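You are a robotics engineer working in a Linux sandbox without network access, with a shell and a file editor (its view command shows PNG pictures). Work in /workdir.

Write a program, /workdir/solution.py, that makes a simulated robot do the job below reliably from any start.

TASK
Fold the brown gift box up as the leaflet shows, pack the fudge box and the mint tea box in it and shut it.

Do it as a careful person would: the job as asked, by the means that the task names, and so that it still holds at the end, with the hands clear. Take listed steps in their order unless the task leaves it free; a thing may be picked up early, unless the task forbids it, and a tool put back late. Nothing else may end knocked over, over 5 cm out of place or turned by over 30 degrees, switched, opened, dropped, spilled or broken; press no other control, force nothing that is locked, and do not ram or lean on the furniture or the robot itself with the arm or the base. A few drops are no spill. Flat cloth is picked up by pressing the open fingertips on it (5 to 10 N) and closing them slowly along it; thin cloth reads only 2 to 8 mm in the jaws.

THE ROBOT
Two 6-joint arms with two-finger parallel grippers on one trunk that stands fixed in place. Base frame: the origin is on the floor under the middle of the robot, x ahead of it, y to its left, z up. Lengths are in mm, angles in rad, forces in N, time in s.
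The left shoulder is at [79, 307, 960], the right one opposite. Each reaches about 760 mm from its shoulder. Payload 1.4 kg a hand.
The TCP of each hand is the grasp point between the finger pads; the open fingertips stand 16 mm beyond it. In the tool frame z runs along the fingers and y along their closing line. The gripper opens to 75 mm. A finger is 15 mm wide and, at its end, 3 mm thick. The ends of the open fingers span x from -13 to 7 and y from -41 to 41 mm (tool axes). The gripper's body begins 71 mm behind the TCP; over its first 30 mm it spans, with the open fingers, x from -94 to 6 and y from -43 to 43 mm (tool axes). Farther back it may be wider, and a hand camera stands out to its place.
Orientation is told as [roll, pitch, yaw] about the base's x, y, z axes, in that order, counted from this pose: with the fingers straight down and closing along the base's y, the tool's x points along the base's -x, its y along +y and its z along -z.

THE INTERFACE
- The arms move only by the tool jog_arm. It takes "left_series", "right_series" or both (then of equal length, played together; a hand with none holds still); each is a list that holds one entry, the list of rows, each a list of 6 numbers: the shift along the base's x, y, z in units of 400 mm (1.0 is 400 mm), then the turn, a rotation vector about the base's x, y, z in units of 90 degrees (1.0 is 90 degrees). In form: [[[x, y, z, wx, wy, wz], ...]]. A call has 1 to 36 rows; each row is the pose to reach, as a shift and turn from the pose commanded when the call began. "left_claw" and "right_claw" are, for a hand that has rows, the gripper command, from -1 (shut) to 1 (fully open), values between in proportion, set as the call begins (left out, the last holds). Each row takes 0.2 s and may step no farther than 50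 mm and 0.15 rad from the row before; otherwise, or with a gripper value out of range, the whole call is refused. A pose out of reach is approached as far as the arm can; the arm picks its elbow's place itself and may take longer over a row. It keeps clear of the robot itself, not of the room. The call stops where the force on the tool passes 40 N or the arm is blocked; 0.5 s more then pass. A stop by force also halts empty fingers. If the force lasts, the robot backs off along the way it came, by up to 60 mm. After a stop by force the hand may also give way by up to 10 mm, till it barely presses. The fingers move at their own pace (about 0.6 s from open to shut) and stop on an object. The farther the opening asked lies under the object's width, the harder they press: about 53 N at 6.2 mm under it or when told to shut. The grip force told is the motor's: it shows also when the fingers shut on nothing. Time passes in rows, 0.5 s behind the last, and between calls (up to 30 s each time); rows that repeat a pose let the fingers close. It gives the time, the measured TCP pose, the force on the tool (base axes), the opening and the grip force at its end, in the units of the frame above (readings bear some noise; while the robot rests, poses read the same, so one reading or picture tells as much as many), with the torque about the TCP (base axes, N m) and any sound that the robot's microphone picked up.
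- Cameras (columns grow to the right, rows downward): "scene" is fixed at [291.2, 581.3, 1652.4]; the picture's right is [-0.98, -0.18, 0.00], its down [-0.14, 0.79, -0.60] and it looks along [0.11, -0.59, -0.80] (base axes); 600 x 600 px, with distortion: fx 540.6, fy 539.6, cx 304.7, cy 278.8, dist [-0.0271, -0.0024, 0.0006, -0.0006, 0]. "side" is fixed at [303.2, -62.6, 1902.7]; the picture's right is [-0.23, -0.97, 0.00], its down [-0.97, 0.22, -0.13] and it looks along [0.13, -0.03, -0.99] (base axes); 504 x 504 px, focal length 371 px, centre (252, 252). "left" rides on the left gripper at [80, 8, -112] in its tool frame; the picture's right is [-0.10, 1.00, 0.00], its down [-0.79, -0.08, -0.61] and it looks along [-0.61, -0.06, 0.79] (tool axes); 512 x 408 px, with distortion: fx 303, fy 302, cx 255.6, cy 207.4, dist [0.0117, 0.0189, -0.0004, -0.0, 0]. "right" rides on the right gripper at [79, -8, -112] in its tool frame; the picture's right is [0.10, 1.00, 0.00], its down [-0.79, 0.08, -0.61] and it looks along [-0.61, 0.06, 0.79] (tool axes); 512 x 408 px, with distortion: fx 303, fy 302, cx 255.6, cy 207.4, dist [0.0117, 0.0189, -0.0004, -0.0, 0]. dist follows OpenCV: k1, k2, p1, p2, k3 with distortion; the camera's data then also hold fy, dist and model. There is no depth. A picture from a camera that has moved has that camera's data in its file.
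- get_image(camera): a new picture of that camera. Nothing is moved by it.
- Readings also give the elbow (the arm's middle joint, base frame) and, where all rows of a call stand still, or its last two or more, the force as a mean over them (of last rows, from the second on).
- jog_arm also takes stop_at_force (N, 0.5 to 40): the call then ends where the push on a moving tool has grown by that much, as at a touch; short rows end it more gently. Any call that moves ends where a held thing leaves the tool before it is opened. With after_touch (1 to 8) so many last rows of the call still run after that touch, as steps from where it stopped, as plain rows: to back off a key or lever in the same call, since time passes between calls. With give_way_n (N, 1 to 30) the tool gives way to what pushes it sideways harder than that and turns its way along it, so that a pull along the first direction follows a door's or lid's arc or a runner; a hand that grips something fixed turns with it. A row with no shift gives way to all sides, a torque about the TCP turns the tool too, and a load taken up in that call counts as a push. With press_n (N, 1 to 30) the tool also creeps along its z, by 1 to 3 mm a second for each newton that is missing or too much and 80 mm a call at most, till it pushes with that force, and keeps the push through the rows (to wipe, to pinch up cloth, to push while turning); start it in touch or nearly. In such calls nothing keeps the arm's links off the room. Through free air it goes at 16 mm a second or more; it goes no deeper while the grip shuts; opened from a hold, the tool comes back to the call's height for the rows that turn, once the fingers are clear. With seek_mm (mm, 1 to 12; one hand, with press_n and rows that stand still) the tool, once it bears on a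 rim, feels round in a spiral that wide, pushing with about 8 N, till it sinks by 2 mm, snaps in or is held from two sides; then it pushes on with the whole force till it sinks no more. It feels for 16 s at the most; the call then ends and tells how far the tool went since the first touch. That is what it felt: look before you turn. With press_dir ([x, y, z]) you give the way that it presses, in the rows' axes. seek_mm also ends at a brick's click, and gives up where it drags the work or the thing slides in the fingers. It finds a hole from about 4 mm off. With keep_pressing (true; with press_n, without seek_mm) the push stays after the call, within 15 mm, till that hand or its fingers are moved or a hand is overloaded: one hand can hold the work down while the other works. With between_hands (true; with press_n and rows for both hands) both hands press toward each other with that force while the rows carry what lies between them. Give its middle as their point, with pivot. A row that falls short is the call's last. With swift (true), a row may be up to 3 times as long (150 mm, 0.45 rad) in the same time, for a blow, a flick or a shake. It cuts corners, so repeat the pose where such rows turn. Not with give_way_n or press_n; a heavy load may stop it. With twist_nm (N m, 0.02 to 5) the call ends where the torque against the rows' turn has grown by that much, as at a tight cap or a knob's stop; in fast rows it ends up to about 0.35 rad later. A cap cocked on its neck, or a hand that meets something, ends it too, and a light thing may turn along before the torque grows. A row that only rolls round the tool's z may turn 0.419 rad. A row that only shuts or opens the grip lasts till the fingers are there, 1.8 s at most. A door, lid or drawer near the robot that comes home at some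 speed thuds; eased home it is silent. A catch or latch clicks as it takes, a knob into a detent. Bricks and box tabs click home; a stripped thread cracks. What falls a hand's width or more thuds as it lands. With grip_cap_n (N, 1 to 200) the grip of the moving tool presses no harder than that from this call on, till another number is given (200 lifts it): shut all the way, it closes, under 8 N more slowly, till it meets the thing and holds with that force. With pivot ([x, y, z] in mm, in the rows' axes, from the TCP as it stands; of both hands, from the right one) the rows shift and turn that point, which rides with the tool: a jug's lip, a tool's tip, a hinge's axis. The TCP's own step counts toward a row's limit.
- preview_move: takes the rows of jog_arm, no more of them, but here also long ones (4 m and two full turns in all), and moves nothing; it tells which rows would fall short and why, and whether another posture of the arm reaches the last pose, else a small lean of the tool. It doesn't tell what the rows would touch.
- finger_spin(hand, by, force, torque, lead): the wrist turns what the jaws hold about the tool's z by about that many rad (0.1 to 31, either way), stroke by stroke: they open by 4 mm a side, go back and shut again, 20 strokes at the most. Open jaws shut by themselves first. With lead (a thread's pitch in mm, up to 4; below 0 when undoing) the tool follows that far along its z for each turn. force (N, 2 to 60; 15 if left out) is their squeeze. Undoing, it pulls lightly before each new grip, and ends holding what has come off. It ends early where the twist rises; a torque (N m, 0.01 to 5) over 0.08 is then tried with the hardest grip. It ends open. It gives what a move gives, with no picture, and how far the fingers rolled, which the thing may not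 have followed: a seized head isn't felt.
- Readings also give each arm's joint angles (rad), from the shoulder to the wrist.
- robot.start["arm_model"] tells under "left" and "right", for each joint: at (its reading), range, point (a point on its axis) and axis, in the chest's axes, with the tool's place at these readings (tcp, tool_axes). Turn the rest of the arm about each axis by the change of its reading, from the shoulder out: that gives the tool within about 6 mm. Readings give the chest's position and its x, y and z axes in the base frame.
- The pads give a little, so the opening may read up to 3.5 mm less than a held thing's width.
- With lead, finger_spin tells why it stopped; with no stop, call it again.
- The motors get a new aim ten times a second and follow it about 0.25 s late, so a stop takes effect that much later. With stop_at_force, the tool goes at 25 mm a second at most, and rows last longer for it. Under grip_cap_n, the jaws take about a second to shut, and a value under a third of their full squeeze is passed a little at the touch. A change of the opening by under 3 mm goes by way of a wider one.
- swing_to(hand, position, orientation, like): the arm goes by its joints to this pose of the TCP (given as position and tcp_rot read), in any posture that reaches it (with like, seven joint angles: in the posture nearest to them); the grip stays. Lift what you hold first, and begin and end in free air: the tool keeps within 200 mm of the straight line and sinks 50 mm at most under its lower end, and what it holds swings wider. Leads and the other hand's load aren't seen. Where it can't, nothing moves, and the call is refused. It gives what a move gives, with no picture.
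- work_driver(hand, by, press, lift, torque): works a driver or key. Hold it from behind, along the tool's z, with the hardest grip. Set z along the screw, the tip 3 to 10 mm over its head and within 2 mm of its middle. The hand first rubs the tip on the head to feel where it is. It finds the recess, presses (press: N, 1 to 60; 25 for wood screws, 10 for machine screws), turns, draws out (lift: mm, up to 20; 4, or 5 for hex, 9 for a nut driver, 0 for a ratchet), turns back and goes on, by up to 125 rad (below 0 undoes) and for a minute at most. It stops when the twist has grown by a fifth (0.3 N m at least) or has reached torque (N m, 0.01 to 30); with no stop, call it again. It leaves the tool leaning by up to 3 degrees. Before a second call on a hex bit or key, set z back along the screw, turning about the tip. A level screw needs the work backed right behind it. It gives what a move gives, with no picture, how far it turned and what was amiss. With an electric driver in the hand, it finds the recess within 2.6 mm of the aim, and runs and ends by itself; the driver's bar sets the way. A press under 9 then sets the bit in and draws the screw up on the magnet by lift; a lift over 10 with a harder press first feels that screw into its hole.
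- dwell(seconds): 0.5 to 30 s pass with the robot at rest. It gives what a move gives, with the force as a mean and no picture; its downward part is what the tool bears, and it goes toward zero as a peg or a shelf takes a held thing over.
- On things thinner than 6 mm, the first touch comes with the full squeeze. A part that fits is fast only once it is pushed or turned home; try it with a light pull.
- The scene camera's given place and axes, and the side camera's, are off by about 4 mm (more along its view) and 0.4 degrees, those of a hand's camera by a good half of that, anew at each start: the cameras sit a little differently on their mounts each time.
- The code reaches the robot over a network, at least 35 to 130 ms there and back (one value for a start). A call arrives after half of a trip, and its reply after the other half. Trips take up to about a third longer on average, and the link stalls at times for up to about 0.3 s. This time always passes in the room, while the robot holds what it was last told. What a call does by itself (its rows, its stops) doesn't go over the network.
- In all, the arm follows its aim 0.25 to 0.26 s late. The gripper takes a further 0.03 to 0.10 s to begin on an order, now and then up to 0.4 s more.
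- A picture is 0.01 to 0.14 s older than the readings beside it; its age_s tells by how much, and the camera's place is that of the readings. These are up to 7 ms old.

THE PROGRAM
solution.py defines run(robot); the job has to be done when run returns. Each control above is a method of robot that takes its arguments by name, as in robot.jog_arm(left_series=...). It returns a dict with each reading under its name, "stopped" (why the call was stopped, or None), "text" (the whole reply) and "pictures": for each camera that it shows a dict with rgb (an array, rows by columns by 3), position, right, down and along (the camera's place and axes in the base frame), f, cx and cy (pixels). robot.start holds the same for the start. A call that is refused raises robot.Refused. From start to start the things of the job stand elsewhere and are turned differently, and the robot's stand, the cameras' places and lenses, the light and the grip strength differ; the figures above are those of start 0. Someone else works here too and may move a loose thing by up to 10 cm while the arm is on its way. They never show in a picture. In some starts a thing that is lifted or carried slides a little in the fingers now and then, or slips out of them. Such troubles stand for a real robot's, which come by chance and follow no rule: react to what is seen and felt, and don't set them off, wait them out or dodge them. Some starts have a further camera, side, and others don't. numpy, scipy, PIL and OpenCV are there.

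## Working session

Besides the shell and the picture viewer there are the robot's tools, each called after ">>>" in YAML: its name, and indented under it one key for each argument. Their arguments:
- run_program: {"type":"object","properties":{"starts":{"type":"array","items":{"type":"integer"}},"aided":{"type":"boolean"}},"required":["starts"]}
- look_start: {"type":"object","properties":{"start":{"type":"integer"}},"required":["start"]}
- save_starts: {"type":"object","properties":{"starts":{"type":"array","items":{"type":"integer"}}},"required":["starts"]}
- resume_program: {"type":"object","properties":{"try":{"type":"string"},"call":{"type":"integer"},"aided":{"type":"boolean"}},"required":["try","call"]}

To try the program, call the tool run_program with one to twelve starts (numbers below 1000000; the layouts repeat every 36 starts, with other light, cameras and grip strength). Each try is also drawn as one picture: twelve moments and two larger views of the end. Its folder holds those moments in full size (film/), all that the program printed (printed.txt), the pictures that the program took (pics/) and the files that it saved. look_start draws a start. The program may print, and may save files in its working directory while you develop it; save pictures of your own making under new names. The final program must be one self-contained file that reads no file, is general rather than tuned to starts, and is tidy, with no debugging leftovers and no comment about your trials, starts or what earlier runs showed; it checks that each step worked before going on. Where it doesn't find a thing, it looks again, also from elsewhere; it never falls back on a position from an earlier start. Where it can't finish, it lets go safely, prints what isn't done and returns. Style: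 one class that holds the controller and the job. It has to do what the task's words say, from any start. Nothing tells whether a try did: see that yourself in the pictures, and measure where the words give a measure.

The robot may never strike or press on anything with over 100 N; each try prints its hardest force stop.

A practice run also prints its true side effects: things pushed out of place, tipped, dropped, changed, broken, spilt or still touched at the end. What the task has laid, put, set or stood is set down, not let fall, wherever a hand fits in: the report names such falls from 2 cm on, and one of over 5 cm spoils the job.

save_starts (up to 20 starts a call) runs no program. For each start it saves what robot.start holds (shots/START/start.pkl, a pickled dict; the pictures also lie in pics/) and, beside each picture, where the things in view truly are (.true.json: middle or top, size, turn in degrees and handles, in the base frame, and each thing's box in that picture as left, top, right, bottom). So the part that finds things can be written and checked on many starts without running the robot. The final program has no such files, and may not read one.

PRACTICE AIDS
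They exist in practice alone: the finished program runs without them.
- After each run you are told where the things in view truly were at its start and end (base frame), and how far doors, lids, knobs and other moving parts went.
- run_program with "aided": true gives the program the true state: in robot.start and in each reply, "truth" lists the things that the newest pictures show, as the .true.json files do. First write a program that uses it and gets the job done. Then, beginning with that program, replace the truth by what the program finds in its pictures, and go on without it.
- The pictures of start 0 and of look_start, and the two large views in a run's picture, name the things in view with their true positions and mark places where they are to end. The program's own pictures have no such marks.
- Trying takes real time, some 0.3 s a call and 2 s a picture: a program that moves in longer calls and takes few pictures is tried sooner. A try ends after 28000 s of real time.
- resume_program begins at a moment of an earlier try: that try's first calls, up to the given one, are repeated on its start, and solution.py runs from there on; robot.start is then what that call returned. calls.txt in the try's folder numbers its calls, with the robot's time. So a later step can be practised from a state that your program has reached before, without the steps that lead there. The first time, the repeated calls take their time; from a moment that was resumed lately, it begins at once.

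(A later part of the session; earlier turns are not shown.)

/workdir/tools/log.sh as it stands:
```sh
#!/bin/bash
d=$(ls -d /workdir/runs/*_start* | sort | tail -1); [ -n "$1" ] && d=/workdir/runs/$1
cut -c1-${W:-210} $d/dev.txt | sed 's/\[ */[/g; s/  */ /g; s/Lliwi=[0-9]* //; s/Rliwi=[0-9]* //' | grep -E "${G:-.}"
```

```bash
cd /workdir; cat src/c_eye.py src/d_prep.py
```

```text
    # ------------------------------------------------------------------ the cameras

    def look(self, name):
        """A new picture with its camera's true place, and what its colours say about each pixel."""
        picture = self.robot.get_image(camera=name)['pictures'][name]
        axes = Rotation.from_matrix(np.c_[picture['right'], picture['down'], picture['along']]).as_matrix()
        view = SimpleNamespace(
            name=name, position=np.array(picture['position']), axes=axes, centre=vec(picture['cx'], picture['cy']),
            focal=vec(picture['f'], picture.get('fy', picture['f'])), lens=picture.get('dist', np.zeros(5)))
        if name in HANDS:
            view.joints = self.joints(name)
            tip, axes = self.chain(name, self.motors(name))[:2]
            view.tip, view.tool, _ = self.true_pose(name)
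            view.position = view.tip + view.tool @ (axes.T @ (view.position - tip) + self.arms[name].camera_shift)
            view.axes = view.tool @ axes.T @ view.axes
        else:
            view.tip = view.position
            view = self.shifted(view, self.fixed[name])
        smooth = cv2.GaussianBlur(picture['rgb'].astype(np.float32), (0, 0), 0.7)
        red, green, blue = np.log(smooth + 4).transpose(2, 0, 1)
        warm, light, tint = red - blue, (red + green + blue) / 3, green - red
        view.clear = self.clear_of_arms(view, light.shape)
        if name not in self.tones:
            seen = view.clear & self.draw(view, [self.rectangle(300, 750, -450, 450)], light.shape)
            seen &= light > np.percentile(light[seen], 35) if seen.any() else False
            grey = seen & (warm < np.percentile(warm[seen], 15) + 0.15) if seen.any() else view.clear
            self.tones[name] = [np.median(layer[grey]) for layer in (warm, light, tint)]
        warm, view.light, view.tint = (layer - tone for layer, tone in zip((warm, light, tint), self.tones[name]))
        colour, brown = np.clip(view.light + 2.4, 0, 1), np.clip(warm, 0, 1.1)
        view.items = {'fudge box': (-2 * view.tint - brown) * colour > 0.16,
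                      'mint tea box': (view.tint + 0.3 * brown) * colour > 0.12}
        view.warm = warm + 0.55 * np.clip(view.light, -0.9, 0)
        lit = view.clear & (view.light > -1.15)
        view.card = np.clip((view.warm - 0.22) / 0.14, -1, 1) * lit
        return view

    @staticmethod
    def shifted(view, change):
        """The view after its hand, or a fixed camera, has shifted and turned a little."""
        view, spin = copy(view), expm(change[3:])
        view.position = view.tip + change[:3] + spin @ (view.position - view.tip)
        view.axes = spin @ view.axes
        return view

    @staticmethod
    def project(view, points):
        """Pixels of points, and their depths."""
        seen = (points - view.position) @ view.axes
        depth = seen[..., 2]
        flat = seen[..., :2] / np.maximum(depth, 5)[..., None]
        square = np.minimum((flat ** 2).sum(-1, keepdims=True), 1.5)
        flat = flat * (1 + square * (view.lens[0] + square * view.lens[1]))
        return flat * view.focal + view.centre, depth

    @staticmethod
    def rectangle(x0, x1, y0, y1):
        return np.array([(x0, y0, TABLE), (x1, y0, TABLE), (x1, y1, TABLE), (x0, y1, TABLE)], float)

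    def draw(self, view, polygons, shape=None):
        """The pixels that these polygons cover."""
        mask = np.zeros(view.card.shape if shape is None else shape, np.uint8)
        for polygon in polygons:
            if np.linalg.norm(polygon[2] - polygon[0]) > 400:
                polygon = np.linspace(polygon, np.roll(polygon, -1, 0), 20, False, axis=1).reshape(-1, 3)
            pixels, depth = self.project(view, polygon)
            if (depth > 10).sum() > 2:
                cv2.fillPoly(mask, [np.round(pixels[depth > 10] * 8).astype(np.int32)], 1, shift=3)
        return mask > 0

    def cover(self, view, solid, mask=None):
        """Marks the pixels that a convex solid covers."""
        mask = np.zeros(view.card.shape, np.uint8) if mask is None else mask
        pixels, depth = self.project(view, solid)
        if (depth > 10).sum() > 2:
            cv2.fillConvexPoly(mask, cv2.convexHull(np.round(pixels[depth > 10] * 8).astype(np.int32)), 1, shift=3)
        return mask > 0

    def clear_of_arms(self, view, shape):
        """The pixels that the robot's trunk, arms and fingers leave free."""
        mask = np.zeros(shape, np.uint8)
        trunk = np.array([(x, y, z) for x in (-120, 25, 152) for y in range(-450, 451, 60) for z in TRUNK])
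        self.cover(view, trunk, mask)
        for hand in HANDS:
            tip, axes, _ = self.true_pose(hand)
            _, _, axis, point = self.chain(hand, self.joints(hand))
            solids = [np.r_[FINGER * (1, 0, 1), FINGER][[0, 1, 2, k, 6, 7, 8, 9, k + 7, 13]] * (1, s, 1)
                      + (0, s * self.gap(hand) / 2, 0) for s in (1, -1) for k in (2, 3, 4, 5)]
            solids.append(np.array([(x, y, z) for x in (-94, 6) for y in (-46, 46) for z in (-85, -115)]))
            for solid in solids:
                self.cover(view, tip + solid @ axes.T, mask)
            if hand == view.name:
                continue
            wrist, camera = tip + axes @ vec(-44, 0, -125), tip + axes @ vec(80, 0, -128)
            elbow = point[2] + 55 * unit(np.cross(point[3] - point[2], axis[2]) * np.sign(axis[2] @ np.cross(
                point[2] - point[1], point[3] - point[2])))
            for start, end, radius in ((point[0], point[1], 60), (point[1], point[2], 48), (point[2], elbow, 52),
                                       (elbow, point[3], 42), (point[3], wrist, 42), (wrist, camera, 12),
                                       (camera, camera, 26), (point[4], point[4] + 40 * SIDE[hand] * axis[4], 42)):
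                for pixel, depth in zip(*self.project(view, np.linspace(start, end, 10))):
                    if depth > radius:
                        cv2.circle(mask, tuple(map(int, pixel)), int(view.focal[0] * radius / depth), 1, -1)
        return cv2.dilate(mask, np.ones((11, 11) if view.name in HANDS else (5, 5))) == 0

    def from_above(self, view, layer, height=0.0):
        """A picture's layer as a map of the plane at this height over the table."""
        pixels, depth = self.project(view, np.dstack([MAP_X, MAP_Y, np.full_like(MAP_X, TABLE + height)]))
        pixels = np.where(depth[..., None] > 20, pixels, -9).astype(np.float32)
        return cv2.remap(layer.astype(np.float32), pixels[..., 0], pixels[..., 1], cv2.INTER_LINEAR)

    @staticmethod
    def search(evidence, outlines, margin, yaws):
        """The x, y and yaw at which a shape, with a margin of something else round it, fits a map best."""
        half = int(max(np.abs(outline).max() for outline in outlines) * 1.1 / CELL) + margin + 2
        best = -np.inf, None
        for yaw in yaws:
            inside = np.zeros((2 * half + 1,) * 2, np.uint8)
            for outline in outlines:
                cells = (outline[:, :2] @ turn('z', yaw)[:2, :2].T)[:, ::-1] / CELL + half
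                cv2.fillPoly(inside, [np.round(cells * 8).astype(np.int32)], 1, shift=3)
            around = cv2.dilate(inside, np.ones((2 * margin + 1,) * 2)) - inside
            kernel = (inside / inside.sum() - around / max(around.sum(), 1)).astype(np.float32) / 2
            score = cv2.filter2D(evidence.astype(np.float32), -1, kernel, borderType=cv2.BORDER_CONSTANT)
            cell = np.unravel_index(score.argmax(), score.shape)
            if score[cell] > best[0]:
                best = score[cell], vec(MAP_X[cell], MAP_Y[cell], yaw)
        return best

    @staticmethod
    def climb(score, x, steps, rounds=4):
        """Pattern search for the best score, with steps that halve."""
        best = score(x)
        for steps in (np.diag(steps) / 2 ** k for k in range(rounds)):
            for _ in range(12):
                before = best
                for step in np.r_[steps, -steps]:
                    value = score(x + step)
                    if value > best:
                        best, x = value, x + step
                if best == before:
                    break
        return x

    def find_edges(self, view, polygons, reach):
        """Points along the polygons' outline, and how far off the edge of card lies from each."""
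        corners = np.vstack(polygons)
        offsets = np.cumsum([0] + [len(polygon) for polygon in polygons])
        following = np.concatenate([np.roll(np.arange(a, b), -1) for a, b in zip(offsets, offsets[1:])])
        counts = (np.linalg.norm(corners[following] - corners, axis=1) // 6).astype(int)
        first = np.repeat(np.arange(len(corners)), counts)
        share = np.concatenate([(np.arange(n) + 0.5) / n for n in counts if n])[:, None]
        blend = np.zeros((len(first), len(corners)))
        np.put_along_axis(blend, np.c_[first, following[first]], np.c_[1 - share, share], 1)
        pixels, depth = self.project(view, blend @ corners)
        along = self.project(view, blend @ corners + 0.01 * (corners[following] - corners)[first])[0] - pixels
        normal = along[:, ::-1] * (1, -1) / (np.linalg.norm(along, axis=1, keepdims=True) + 1e-9)

        def sample(layer, distances, outside=0.0):
            spots = pixels[:, None] + normal[:, None] * np.asarray(distances)[:, None]
            return map_coordinates(layer.astype(np.float32), [spots[..., 1], spots[..., 0]], order=1, cval=outside)

        covered = self.draw(view, polygons)
        normal *= np.sign(sample(covered, [-2.5]) - sample(covered, [2.5]))
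        keep = (depth > 40) & (sample(covered, [2.5, 5]).max(1) < 0.1) & (sample(view.clear, [-4, 0, 4]).min(1) > 0.9)
        blend, pixels, normal = blend[keep], pixels[keep], normal[keep]
        distances = np.arange(-reach - 3, reach + 3.1, 0.5)
        card, warm, light, clear = (sample(layer, distances)
                                    for layer in (view.card, view.warm, view.light, view.clear))
        inner, outer = slice(4, -8), slice(8, -4)
        score = (np.minimum(warm[:, inner], 0.5) - np.maximum(warm[:, outer], 0)) * 3
        score += np.clip(light[:, inner] - light[:, outer], 0, 0.6) * 1.5
        score *= (card[:, :-12] > 0.2) & (card[:, 12:] < 0.1) & (clear[:, :-12] > 0.9) & (clear[:, 12:] > 0.9)
        distances = distances[6:-6]
        peak = score.max(1, keepdims=True, initial=0)
        weight = np.clip(score - 0.6 * peak, 0, None) * (np.abs(distances - distances[score.argmax(1)][:, None]) < 2)
        offset = (weight * distances).sum(1) / (weight.sum(1) + 1e-9)
        return blend, normal, (pixels * normal).sum(1) + offset, peak[:, 0] > 0.35

    def match(self, scene, x, spread, reaches, slack=None):
        """Fits x so that each outline in scene(x), a list of (view, polygons), lies on the edges seen.

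        Gives x, what the pictures tell about it (inverse covariance) and the share of the outline found.
        """
        count = len(x)
        slack = [1e-3] * len(scene(x)) if slack is None else slack
        prior = np.diag(np.r_[spread, np.repeat(slack, 2)] ** -2.0)
        start, change = x, np.zeros(len(prior))
        for reach in reaches:
            edges = [self.find_edges(view, polygons, reach) for view, polygons in scene(x)]
            found = np.concatenate([edge[3] for edge in edges])

            def misses(x):
                return np.concatenate([(self.project(view, blend @ np.vstack(polygons))[0] * normal).sum(1) - target
                                       for (view, polygons), (blend, normal, target, _) in zip(scene(x), edges)])

            miss = misses(x)
            slope = np.zeros((len(miss), len(prior)))
            slope[:, :count] = np.array([(misses(x + step) - miss) / step.sum() for step in np.diag(spread) / 100]).T
            rows = np.cumsum([0] + [len(edge[3]) for edge in edges])
            for i, edge in enumerate(edges):
                slope[rows[i]:rows[i + 1], count + 2 * i:count + 2 * i + 2] = edge[1]
            miss = miss - slope[:, :count] @ change[:count]
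            for i in range(6):
                weight = 0.3 * found / (1 + ((miss + slope @ change) / max(reach / (2 + i), 0.7)) ** 2)
                told = slope.T @ (slope * weight[:, None])
                change = -np.linalg.solve(told + prior, slope.T @ (weight * miss))
            x = start + change[:count]
        hits = found & (np.abs(miss + slope @ change) < 1.5)
        return x, told[:count, :count], hits.sum() / (len(hits) + 15)

    # ------------------------------------------------------------------ the things on the table

    def panels(self, box=None, angles=None, level=1.5):
        """The outlines of the box's panels in the base frame; level is the depth within the card."""
        x, y, yaw = self.box if box is None else box
        angles = {**self.angles, **(angles or {})}
        frames, outlines = {None: (turn('z', yaw), vec(x, y, TABLE + 1.5))}, []
        for name, (parent, point, axis, outline) in PANELS.items():
            rotation, shift = frames[parent]
            fold, point = expm(vec(*axis, 0) * np.radians(angles[name])), vec(*point, 0)
            frames[name] = rotation, shift = rotation @ fold, shift + rotation @ (point - fold @ point)
            outlines.append(np.c_[outline, np.full(len(outline), level - 1.5)] @ rotation.T + shift)
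        return outlines

    def find_blank(self, views):
        """Finds the flat blank and gives how sure that is."""
        weights = [0.4 if view.name in HANDS else 1.0 for view in views]
        maps = [weight * self.from_above(view, view.card * (view.warm < 0.66)) for weight, view in zip(weights, views)]
        evidence = sum(maps) / np.maximum(sum(np.abs(layer) for layer in maps), 0.4)
        flat = [np.array(panel[3], float) for panel in PANELS.values()]
        score, box = self.search(evidence, flat, 4, np.arange(-180, 180, 5))
        self.box, _, _ = self.match(lambda box: [(view, self.panels(box, level=3)) for view in views], box,
                                    vec(20, 20, 5), (8, 5, 3, 3), [30 if view.name in HANDS else 3 for view in views])
        return score

    def align_fixed(self, views):
        """Sets each fixed camera so that it sees the flat blank where it is taken to be."""
        flat = self.panels(level=3)
        for view in views:
            change, _, support = self.match(lambda x: [(self.shifted(view, x), flat)], np.zeros(6),
                                            vec(5, 5, 5, 0.008, 0.008, 0.008), (8, 5, 3, 3))
            if support > 0.3:
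                self.fixed[view.name] = self.fixed[view.name] + change

    def learn_errors(self, view, sightings):
        """Learns from a hand's picture of the flat blank how its readings are off. Gives whether it fitted."""
        arm, flat = self.arms[view.name], self.panels(level=3)
        _, _, jacobian, effect = self.error_model(view.name, view.joints)
        play = jacobian @ jacobian.T * np.radians(0.2) ** 2 + np.diag(vec(0.5, 0.5, 0.5, 0.002, 0.002, 0.002) ** 2)
        doubt = effect @ arm.doubt @ effect.T + play
        spread, change = np.sqrt(np.diag(doubt)), np.zeros(6)
        if spread[3:].max() > 0.015:
            def overlap(x):
                inside = self.draw(self.shifted(view, x), flat)
                around = cv2.dilate(np.uint8(inside), np.ones((21, 21))) > 0
                return 2 * view.card[inside].sum() - view.card[around].sum()

            change = self.climb(overlap, change, spread, 3)
        change, told, support = self.match(lambda x: [(self.shifted(view, x), flat)], change, 2 * spread,
                                           (14, 8, 5, 3, 3))
        if support < 0.6:
            return False
        sightings.append((effect, effect @ arm.errors + change, np.linalg.solve(np.eye(6) + told @ play, told)))
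        trust = np.ones(len(sightings))
        for _ in range(8):
            arm.doubt = np.linalg.inv(np.diag(HIDDEN ** -2.0) + sum(
                share * effect.T @ weight @ effect for share, (effect, _, weight) in zip(trust, sightings)))
            arm.errors = arm.doubt @ sum(
                share * effect.T @ weight @ seen for share, (effect, seen, weight) in zip(trust, sightings))
            trust = [1 / (1 + (seen - effect @ arm.errors) @ weight @ (seen - effect @ arm.errors) / 15)
                     for effect, seen, weight in sightings]
        return trust[-1] > 0.3

    def learn_fingertips(self, hand, views):
        """Finds where the camera sits against the open fingertips, from their corners in its pictures."""
        view, arm = views[-1], self.arms[hand]
        light = np.percentile([other.light for other in views], 70, axis=0).astype(np.float32)
        corners = np.array([(APEX[0], s * (self.gap(hand) / 2 + APEX[1]), 0) for s in (1, -1)]) @ view.tool.T + view.tip
        seen = []
        for x, y in self.project(view, corners)[0].astype(int):
            window = np.exp(light[y - 22:y + 22, x - 22:x + 22])
            window = cv2.resize(window, None, fx=4, fy=4, interpolation=cv2.INTER_CUBIC)
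            dark = window < (np.median(window[:30]) + np.percentile(window[-30:], 10)) / 2
            labels = cv2.connectedComponents(np.uint8(dark))[1]
            rows, columns = np.nonzero(labels == np.bincount(labels[-1], labels[-1] > 0).argmax())
            top = rows < rows.min() + 8
            seen.append(vec(columns[top].mean(), rows[top].mean()) / 4 + (x - 22.375, y - 22.375))

        def miss(shift):
            return (self.project(view, corners - view.tool @ shift)[0] - seen).ravel()

        slope = np.array([miss(step) - miss(np.zeros(3)) for step in np.eye(3)]).T
        shift = -np.linalg.solve(slope.T @ slope + 0.1 * np.eye(3), slope.T @ miss(np.zeros(3)))
        if np.abs(shift).max() < 7 and np.abs(miss(shift)).max() < 2.5:
            arm.camera_shift = arm.camera_shift + shift
            arm.errors[15:18] -= shift

    def map_room(self, views):
        """Finds the table's edges, and the left front corner and the turn of the leaflet that stands on it."""
        seen = [self.from_above(view, view.clear) > 0.99 for view in views]
        grey = sum(self.from_above(view, (view.card < -0.3) * 2.0 - 1) * mask for view, mask in zip(views, seen))
        grey = np.clip(grey / np.maximum(sum(seen), 1), -0.6, 0.6) - 0.05
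        grey[self.footprint(self.panels(), 10)] = 0.5

        def best_run(profile):
            total = np.r_[0, np.cumsum(profile)]
            return np.unravel_index(np.triu(total[None] - total[:, None]).argmax(), (len(total),) * 2)

        front, back = best_run(grey[:, np.abs(MAP_Y[0]) < 350].sum(1))
        right, left = best_run(grey[front:front + int(350 / CELL)].sum(0))
        self.table = MAP_X[front, 0], MAP_X[back - 1, 0], MAP_Y[0, right], MAP_Y[0, left - 1]

        rises, counts = np.zeros_like(MAP_X), np.zeros_like(MAP_X)
        for view in views:
            paper = self.from_above(view, view.light + 0.5 * view.warm)
            usable = self.from_above(view, view.clear & (view.card < 0.7)) > 0.99
            usable = usable[:-3] & usable[3:]
            rises[1:-2] += (np.clip(paper[3:] - paper[:-3], 0, 0.35) - 0.12) * usable
            counts[1:-2] += usable
        rises = np.where(MAP_X > self.table[0] + 250, rises / (counts + 0.5), -0.1)
        rises[self.footprint(self.panels(), 0)] = -0.1
        strip = np.array([(-4, LEAFLET[0] / 2), (4, LEAFLET[0] / 2), (4, -LEAFLET[0] / 2), (-4, -LEAFLET[0] / 2)])
        _, (x, y, yaw) = self.search(rises, [strip], 0, np.arange(-35, 35, 1.5))
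        self.leaflet = vec(x - sin(yaw) * LEAFLET[0] / 2, y + cos(yaw) * LEAFLET[0] / 2, yaw)

    @staticmethod
    def footprint(polygons, margin):
        """The map's cells under these polygons or within the margin of them."""
        mask = np.zeros(MAP_X.shape, np.uint8)
        for polygon in polygons:
            cells = (polygon[:, 1::-1] - (MAP_Y[0, 0], MAP_X[0, 0])) / CELL
            cv2.fillPoly(mask, [np.round(cells * 8).astype(np.int32)], 1, shift=3)
        return cv2.distanceTransform(1 - mask, cv2.DIST_L2, 3) * CELL <= margin

    def leaflet_faces(self):
        """The leaflet's foot and its leaning board."""
        width, depth, height = LEAFLET
        foot = np.array([(0, 0, 0), (depth, 0, 0), (depth, -width, 0), (0, -width, 0)])
        board = np.array([(0, 0, 0), (0.53 * height, 0, height), (0.53 * height, -width, height), (0, -width, 0)])
        return [face @ turn('z', self.leaflet[2]).T + (*self.leaflet[:2], TABLE) for face in (foot, board)]

    def look_at_table(self, names=None):
        """Pictures in which only what has the bare table behind it counts."""
        views = [self.look(name) for name in names or (*HANDS, *self.fixed)]
        for view in views:
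            size = np.ones((13, 13) if view.name in HANDS else (5, 5))
            bare = self.draw(view, [self.rectangle(*self.table)]) & ~self.draw(view, self.leaflet_faces())
            view.clear &= cv2.erode(np.uint8(bare), size) > 0
            view.card = view.card * view.clear * (view.tint > -0.45)
        return views

    def measure(self, *hinges, by=None, views=None, wide=False):
        """Measures where the box stands, as one hand sees it if that is named, and the angles of these hinges.

        Gives the share of the box's outline that was found.
        """
        views = views or self.look_at_table()

        def outlines(x):
            return self.panels(x[:3], dict(zip(hinges, x[3:])))

        def overlap(x):
            polygons = outlines(x)
            return sum(view.card[self.draw(view, polygons)].sum() / (3 if view.name in HANDS else 1) for view in views)

        x = np.r_[self.box, [self.angles[name] for name in hinges]]
        if wide:
            seeds = [x + np.r_[dx, dy, yaw, np.zeros(len(hinges))] for yaw in (-30, -15, 0, 15, 30)
                     for dx in range(-120, 121, 30) for dy in range(-120, 121, 30)]
            x = max(seeds, key=overlap)
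        x = self.climb(overlap, x, np.r_[16, 16, 4, [16] * len(hinges)], 3)
        x, _, support = self.match(lambda x: [(view, polygons) for polygons in [outlines(x)] for view in views], x,
                                   np.r_[5, 5, 2, [6] * len(hinges)], (5, 3, 3),
                                   [0.5 if view.name == by else 3.0 if view.name in HANDS else 0.7 for view in views])
        self.box = x[:3]
        self.angles.update(zip(hinges, x[3:]))
        return support

    def shows(self, views, name, instead):
        """How far the pictures speak for a hinge's supposed angle (1) or for another one instead (-1)."""
        supposed, other = self.panels(), self.panels(angles={name: instead})
        votes = np.concatenate([((self.draw(view, supposed) * 1.0 - self.draw(view, other)) * view.card).ravel()
                                / (3 if view.name in HANDS else 1) for view in views])
        return votes.sum() / (np.abs(votes).sum() + 30)

    @staticmethod
    def item_corners(name, place, height=0.0):
        return (CORNERS * ITEMS[name]) @ turn('z', place[2]).T + (*place[:2], TABLE + height)

    def spot_item(self, name, views):
        """Where on the table a small box lies in these pictures, or None."""
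        maps = [self.from_above(view, view.items[name] & view.clear, 15) for view in views]
        maps = [cv2.morphologyEx(layer, cv2.MORPH_CLOSE, np.ones((5, 5))) for layer in maps]
        seen = sum(self.from_above(view, view.clear, 15) for view in views)
        evidence = (2 * np.clip(1.5 * sum(maps) / np.maximum(seen, 0.7), 0, 1) - 1) * np.minimum(seen, 1)
        evidence[~self.footprint([self.rectangle(*self.table)], 20)] = -1
        outline = (CORNERS * ITEMS[name])[[0, 2, 6, 4]]
        score, place = self.search(evidence, [outline], 3, np.arange(-90, 90, 6))
        return place if score > 0.4 else None

    def fit_item(self, name, view, corners, x, steps):
        """Fits x so that the solid corners(x) covers a small box in a picture. Also gives how well it does."""
        pixels = cv2.morphologyEx(np.uint8(view.items[name] & view.clear), cv2.MORPH_OPEN, np.ones((3, 3)))
        labels = cv2.connectedComponents(cv2.dilate(pixels, np.ones((15, 15))))[1] * pixels
        votes = np.bincount(labels[self.cover(view, corners(x))], minlength=2)[1:]
        if votes.max() < 100:
            return x, 0.0
        blob = cv2.findNonZero(np.uint8(np.isin(labels, 1 + np.flatnonzero(votes > 0.1 * votes.max()))))
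        shape = cv2.fillConvexPoly(np.zeros_like(pixels), cv2.convexHull(blob), 1) > 0
        known = view.clear & (shape | (view.light < 0.35))
        evidence = (2.0 * shape - 1) * known
        x = self.climb(lambda x: evidence[self.cover(view, corners(x))].sum(), x, steps, 5)
        model = self.cover(view, corners(x))
        return x, (model & shape & known).sum() / ((model | shape) & known).sum()

    # ------------------------------------------------------------------ getting ready

    def hover(self, place, y=0.0):
        """Both hands, open, to this place of the left hand and to its mirror image."""
        self.swing({hand: self.at(hand, place[:3], tool(*place[3:]), box=(0, y, 0)) for hand in HANDS},
                   dict.fromkeys(HANDS, OPEN))

    def park(self, *hands):
        """Takes hands, by way of a height over the walls, to where they are clear of the box and see it."""
        ways = {}
        for hand in hands or HANDS:
            tip, axes, _ = self.true_pose(hand, self.arms[hand].aim)
            goal = self.at(hand, PARK[:3], tool(*PARK[3:]), box=(0, self.box[1], 0))
            raised = np.maximum(tip, (0, -np.inf, TABLE + 100))
            ways[hand] = [(tip, axes, np.zeros(3)), (raised, axes, np.zeros(3)), goal]
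        self.move(ways, step=40)

    def calibrate(self):
        """Finds the flat blank and learns from it where the cameras and the fingertips truly are."""
        def look_from(place):
            self.hover(place)
            return [self.look(name) for name in (*HANDS, *self.fixed)]

        for arm in self.arms.values():
            arm.errors, arm.doubt, arm.camera_shift = np.zeros(len(HIDDEN)), np.diag(HIDDEN ** 2.0), np.zeros(3)
        for place in SURVEY:
            views = look_from(place)
            if self.find_blank(views) > 0.55:
                break
        else:
            raise RuntimeError('the blank is not to be seen')
        self.align_fixed(views[2:])
        good, sightings = {hand: [] for hand in HANDS}, {hand: [] for hand in HANDS}
        for spot in CALIBRATION:
            self.hover(spot, 0.6 * self.box[1])
            for view in map(self.look, HANDS):
                if self.learn_errors(view, sightings[view.name]):
                    good[view.name].append(view)
        self.trace(f'good {[len(seen) for seen in good.values()]}')
        before, views = self.box, look_from(place)
        self.find_blank(views)
        if np.abs(self.box - before).max() > 6 or min(map(len, good.values())) < 5:
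            raise RuntimeError('the pictures of the blank do not agree')
        for hand in HANDS:
            self.learn_fingertips(hand, good[hand])
        self.map_room(views + good['left'][2:] + good['right'][2:])
```

```bash
cd /workdir; ls runs/090_start78 runs/090_start78/film; cat runs/090_start78/printed.txt; sed -n 528,580p runs/090_start78/calls.txt | cut -c1-200; cat /tmp/f.sh; ls exp tools
```

```text
runs/090_start78:
calls.txt
film
film.png
pics
printed.txt
solution.py

runs/090_start78/film:
00_0s.png
01_86s.png
02_174s.png
03_286s.png
04_387s.png
05_494s.png
06_640s.png
07_765s.png
08_810s.png
09_899s.png
10_919s.png
11_937s.png
Trouble in the step "tuck the flap in and shut the lid": not folded: lid.
Trouble in the step "tuck the flap in and shut the lid": the left arm cannot reach [288. 251. 870.].
Trouble in the step "tuck the flap in and shut the lid": the left arm cannot reach [288. 251. 870.].
Trouble in the step "tuck the flap in and shut the lid": the left arm cannot reach [288. 251. 870.].
Trouble in the step "tuck the flap in and shut the lid": the left arm cannot reach [288. 251. 870.].
Not done: tuck the flap in and shut the lid.
528 808.0 s get_image
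529 809.7 s jog_arm
530 809.8 s get_image
531 809.9 s get_image
532 810.0 s get_image
533 810.1 s get_image
534 813.3 s jog_arm
535 815.2 s jog_arm
536 816.0 s jog_arm
537 817.1 s jog_arm
538 818.4 s jog_arm
539 819.1 s jog_arm
540 824.6 s jog_arm
541 826.0 s jog_arm
542 827.1 s jog_arm
543 828.5 s jog_arm
544 829.7 s jog_arm
545 831.3 s jog_arm
546 834.4 s jog_arm
547 836.0 s jog_arm
548 837.0 s jog_arm
549 838.0 s jog_arm
550 839.0 s jog_arm
551 841.4 s jog_arm
552 844.0 s jog_arm
553 845.9 s jog_arm
554 847.9 s jog_arm
555 849.9 s jog_arm
556 851.9 s jog_arm
557 853.3 s jog_arm
558 855.2 s jog_arm
559 857.2 s jog_arm
560 859.1 s jog_arm
561 860.1 s jog_arm
562 861.6 s jog_arm
563 863.0 s jog_arm
564 865.5 s jog_arm
565 867.3 s jog_arm
566 869.1 s jog_arm
567 870.5 s jog_arm
568 872.9 s jog_arm
569 879.5 s dwell
570 882.3 s jog_arm
571 885.2 s jog_arm
572 890.8 s dwell
573 892.0 s jog_arm
574 892.8 s swing_to
575 893.6 s swing_to
576 894.6 s jog_arm
577 894.7 s get_image
578 894.8 s get_image
579 894.9 s get_image
580 895.0 s get_image
#!/bin/bash
# f.sh RUN FROM TO : a step's log without the finished hinges
W=400 /workdir/tools/log.sh $1 | sed -n "/^== $2 /,/^== $3 /p" | sed -E 's/[LR](baea|frea|inwa|ouwa|wato)=[0-9-]+ //g' | cut -c1-${W:-200}
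exp:
all.py
c1.py
e1.py
e2.py
e3.py
e4.py
e5.py
f1.py
f2.py
f3.py
f4.py
f5.py
g1.py
g2.py
g3.py
g4.py
h1.py
h2.py
h3.py
h4.py
h5.py
i1.py
i2.py
i3.py
j1.py
j2.py
k1.py
l1.py
l2.py
l3.py
l4.py
lib0.py
lib1.py
lid.py
lidr.py
on.py
p1.py
pb.py
pv.py
t.py

tools:
apex.py
build.py
chk.py
col.py
col2.py
common.py
dev.py
devtail.py
final.py
fitflat.py
hid.py
jid.py
last.sh
lay.pkl
layouts.pkl
log.sh
model.py
ov.py
p.sh
rect.py
seg.py
sheet.py
show.py
stiff.py
sub.py
summ.py
t1.py
t2.py
t3.py
tops.py
tops2.py
wr.py
```

View /workdir/runs/090_start78/film.png

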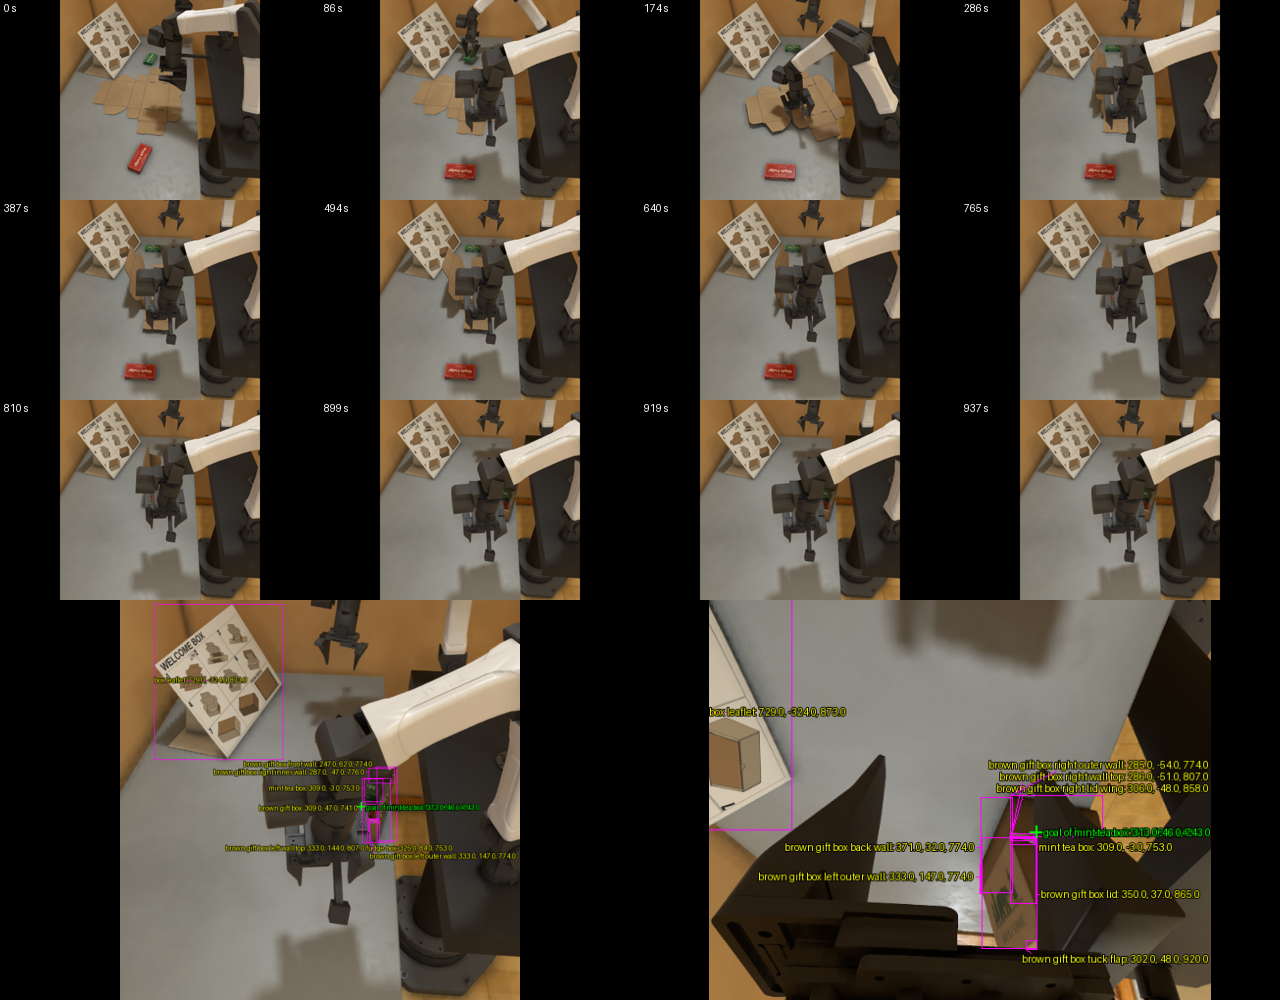

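```bash
cd /workdir; sed -n 580,640p runs/090_start78/calls.txt | cut -c1-200; ls runs/090_start78/pics | tail -40; for r in runs/090_*; do echo $r $(grep -c swing_to $r/calls.txt); tail -n 32 $r/calls.txt | awk '{printf "%s:%s ", $2, substr($4,1,2)}'; echo; done
```

```text
580 895.0 s get_image
581 897.1 s jog_arm
582 898.4 s jog_arm
583 898.4 s get_image
584 898.5 s get_image
585 898.6 s get_image
586 898.8 s get_image
587 902.2 s jog_arm
588 902.3 s get_image
589 902.4 s get_image
590 902.5 s get_image
591 902.6 s get_image
592 907.1 s jog_arm
593 908.1 s jog_arm
594 909.3 s jog_arm
595 909.4 s get_image
596 909.5 s get_image
597 909.6 s get_image
598 909.8 s get_image
599 912.9 s jog_arm
600 912.9 s get_image
601 913.0 s get_image
602 913.1 s get_image
603 913.3 s get_image
604 916.4 s jog_arm
605 917.5 s jog_arm
606 918.7 s jog_arm
607 918.8 s get_image
608 918.9 s get_image
609 919.0 s get_image
610 919.1 s get_image
611 922.4 s jog_arm
612 922.5 s get_image
613 922.6 s get_image
614 922.7 s get_image
615 922.8 s get_image
616 926.2 s jog_arm
617 927.2 s jog_arm
618 928.6 s jog_arm
619 928.7 s get_image
620 928.8 s get_image
621 928.9 s get_image
622 929.0 s get_image
623 932.1 s jog_arm
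624 932.2 s get_image
625 932.4 s get_image
626 932.5 s get_image
627 932.6 s get_image
628 935.7 s jog_arm
629 936.8 s jog_arm
639_left.json
639_left.png
640_right.json
640_right.png
641_scene.json
641_scene.png
642_side.json
642_side.png
646_left.json
646_left.png
647_right.json
647_right.png
648_scene.json
648_scene.png
649_side.json
649_side.png
651_left.json
651_left.png
652_right.json
652_right.png
653_scene.json
653_scene.png
654_side.json
654_side.png
658_left.json
658_left.png
659_right.json
659_right.png
660_scene.json
660_scene.png
661_side.json
661_side.png
663_left.json
663_left.png
664_right.json
664_right.png
665_scene.json
665_scene.png
666_side.json
666_side.png
runs/090_start100 6
715.5:jo 716.9:jo 721.5:jo 722.5:jo 723.7:jo 723.7:ge 723.8:ge 723.8:ge 723.9:ge 725.0:pr 726.0:jo 727.2:jo 727.3:ge 727.4:ge 727.4:ge 727.5:ge 728.6:pr 729.7:jo 730.9:jo 730.9:ge 731.0:ge 731.0:ge 731.1:ge 732.3:pr 733.3:jo 734.4:jo 734.5:ge 734.5:ge 734.6:ge 734.7:ge 735.8:pr 736.8:jo 
runs/090_start104 4
844.6:jo 846.3:jo 847.3:jo 848.8:jo 850.2:jo 852.8:jo 855.5:jo 857.3:jo 859.3:jo 860.7:jo 862.1:jo 863.5:jo 864.9:jo 866.3:jo 867.9:jo 869.1:jo 870.6:jo 873.0:jo 874.9:jo 876.7:jo 878.1:jo 880.6:jo 887.2:dw 890.0:jo 893.2:jo 898.9:dw 900.1:jo 901.1:jo 901.2:ge 901.4:ge 901.5:ge 901.7:ge 
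runs/090_start106 6
785.1:jo 786.1:jo 788.5:jo 791.1:jo 792.9:jo 794.7:jo 796.1:jo 797.5:jo 798.6:jo 800.0:jo 801.5:jo 802.9:jo 804.1:jo 804.8:jo 806.0:jo 808.4:jo 810.1:jo 811.9:jo 813.2:jo 815.6:jo 822.2:dw 825.0:jo 828.0:jo 833.5:dw 834.7:jo 835.5:sw 836.2:sw 837.2:jo 837.2:ge 837.3:ge 837.4:ge 837.4:ge 
runs/090_start72 6
829.3:jo 831.9:jo 834.6:jo 836.4:jo 837.9:jo 839.3:jo 841.0:jo 842.1:jo 843.3:jo 844.9:jo 846.3:jo 847.7:jo 849.0:jo 850.3:jo 851.1:jo 853.6:jo 855.4:jo 857.3:jo 858.7:jo 861.2:jo 867.8:dw 870.7:jo 873.8:jo 879.4:dw 880.6:jo 881.4:sw 882.3:sw 883.3:jo 883.4:ge 883.5:ge 883.7:ge 883.8:ge 
runs/090_start75 6
849.0:jo 850.0:jo 852.4:jo 855.1:jo 856.9:jo 858.4:jo 859.8:jo 861.3:jo 862.8:jo 864.2:jo 865.7:jo 867.1:jo 868.3:jo 869.7:jo 870.7:jo 873.1:jo 875.0:jo 876.8:jo 878.2:jo 880.7:jo 887.3:dw 890.2:jo 893.3:jo 898.9:dw 900.1:jo 901.0:sw 901.8:sw 902.8:jo 902.9:ge 903.1:ge 903.2:ge 903.4:ge 
runs/090_start77 8
861.5:jo 863.1:jo 864.2:jo 865.2:jo 866.1:jo 868.5:jo 871.1:jo 872.9:jo 874.8:jo 876.6:jo 878.0:jo 879.2:jo 880.6:jo 881.9:jo 883.3:jo 884.5:jo 885.8:jo 888.2:jo 890.0:jo 891.8:jo 893.2:jo 895.5:jo 902.1:dw 904.9:jo 907.7:jo 913.3:dw 914.4:jo 915.4:jo 915.4:ge 915.5:ge 915.6:ge 915.7:ge 
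runs/090_start78 6
909.8:ge 912.9:jo 912.9:ge 913.0:ge 913.1:ge 913.3:ge 916.4:jo 917.5:jo 918.7:jo 918.8:ge 918.9:ge 919.0:ge 919.1:ge 922.4:jo 922.5:ge 922.6:ge 922.7:ge 922.8:ge 926.2:jo 927.2:jo 928.6:jo 928.7:ge 928.8:ge 928.9:ge 929.0:ge 932.1:jo 932.2:ge 932.4:ge 932.5:ge 932.6:ge 935.7:jo 936.8:jo 
runs/090_start79 6
794.0:jo 795.8:jo 796.8:jo 797.7:jo 798.7:jo 801.1:jo 803.8:jo 805.5:jo 807.4:jo 808.8:jo 810.2:jo 811.4:jo 812.8:jo 814.2:jo 815.6:jo 816.8:jo 818.2:jo 820.6:jo 822.4:jo 824.2:jo 825.6:jo 828.0:jo 834.6:dw 837.4:jo 840.5:jo 846.1:dw 847.3:jo 848.8:jo 848.8:ge 848.9:ge 849.0:ge 849.1:ge 
runs/090_start83 6
836.5:jo 838.1:jo 839.1:jo 840.0:jo 841.0:jo 843.5:jo 846.1:jo 847.9:jo 849.8:jo 851.2:jo 852.6:jo 853.8:jo 855.2:jo 856.7:jo 858.1:jo 859.3:jo 860.7:jo 863.1:jo 864.9:jo 866.7:jo 868.1:jo 870.6:jo 877.2:dw 880.0:jo 882.8:jo 888.4:dw 889.6:jo 890.6:jo 890.7:ge 890.8:ge 890.9:ge 891.0:ge 
runs/090_start95 6
840.7:jo 842.3:jo 843.3:jo 844.3:jo 845.3:jo 847.8:jo 850.4:jo 852.2:jo 854.1:jo 855.5:jo 856.9:jo 858.1:jo 859.5:jo 860.9:jo 862.3:jo 863.5:jo 864.9:jo 867.3:jo 869.1:jo 870.9:jo 872.3:jo 874.7:jo 881.3:dw 884.1:jo 886.9:jo 892.5:dw 893.7:jo 894.7:jo 894.8:ge 894.9:ge 895.0:ge 895.1:ge 
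```

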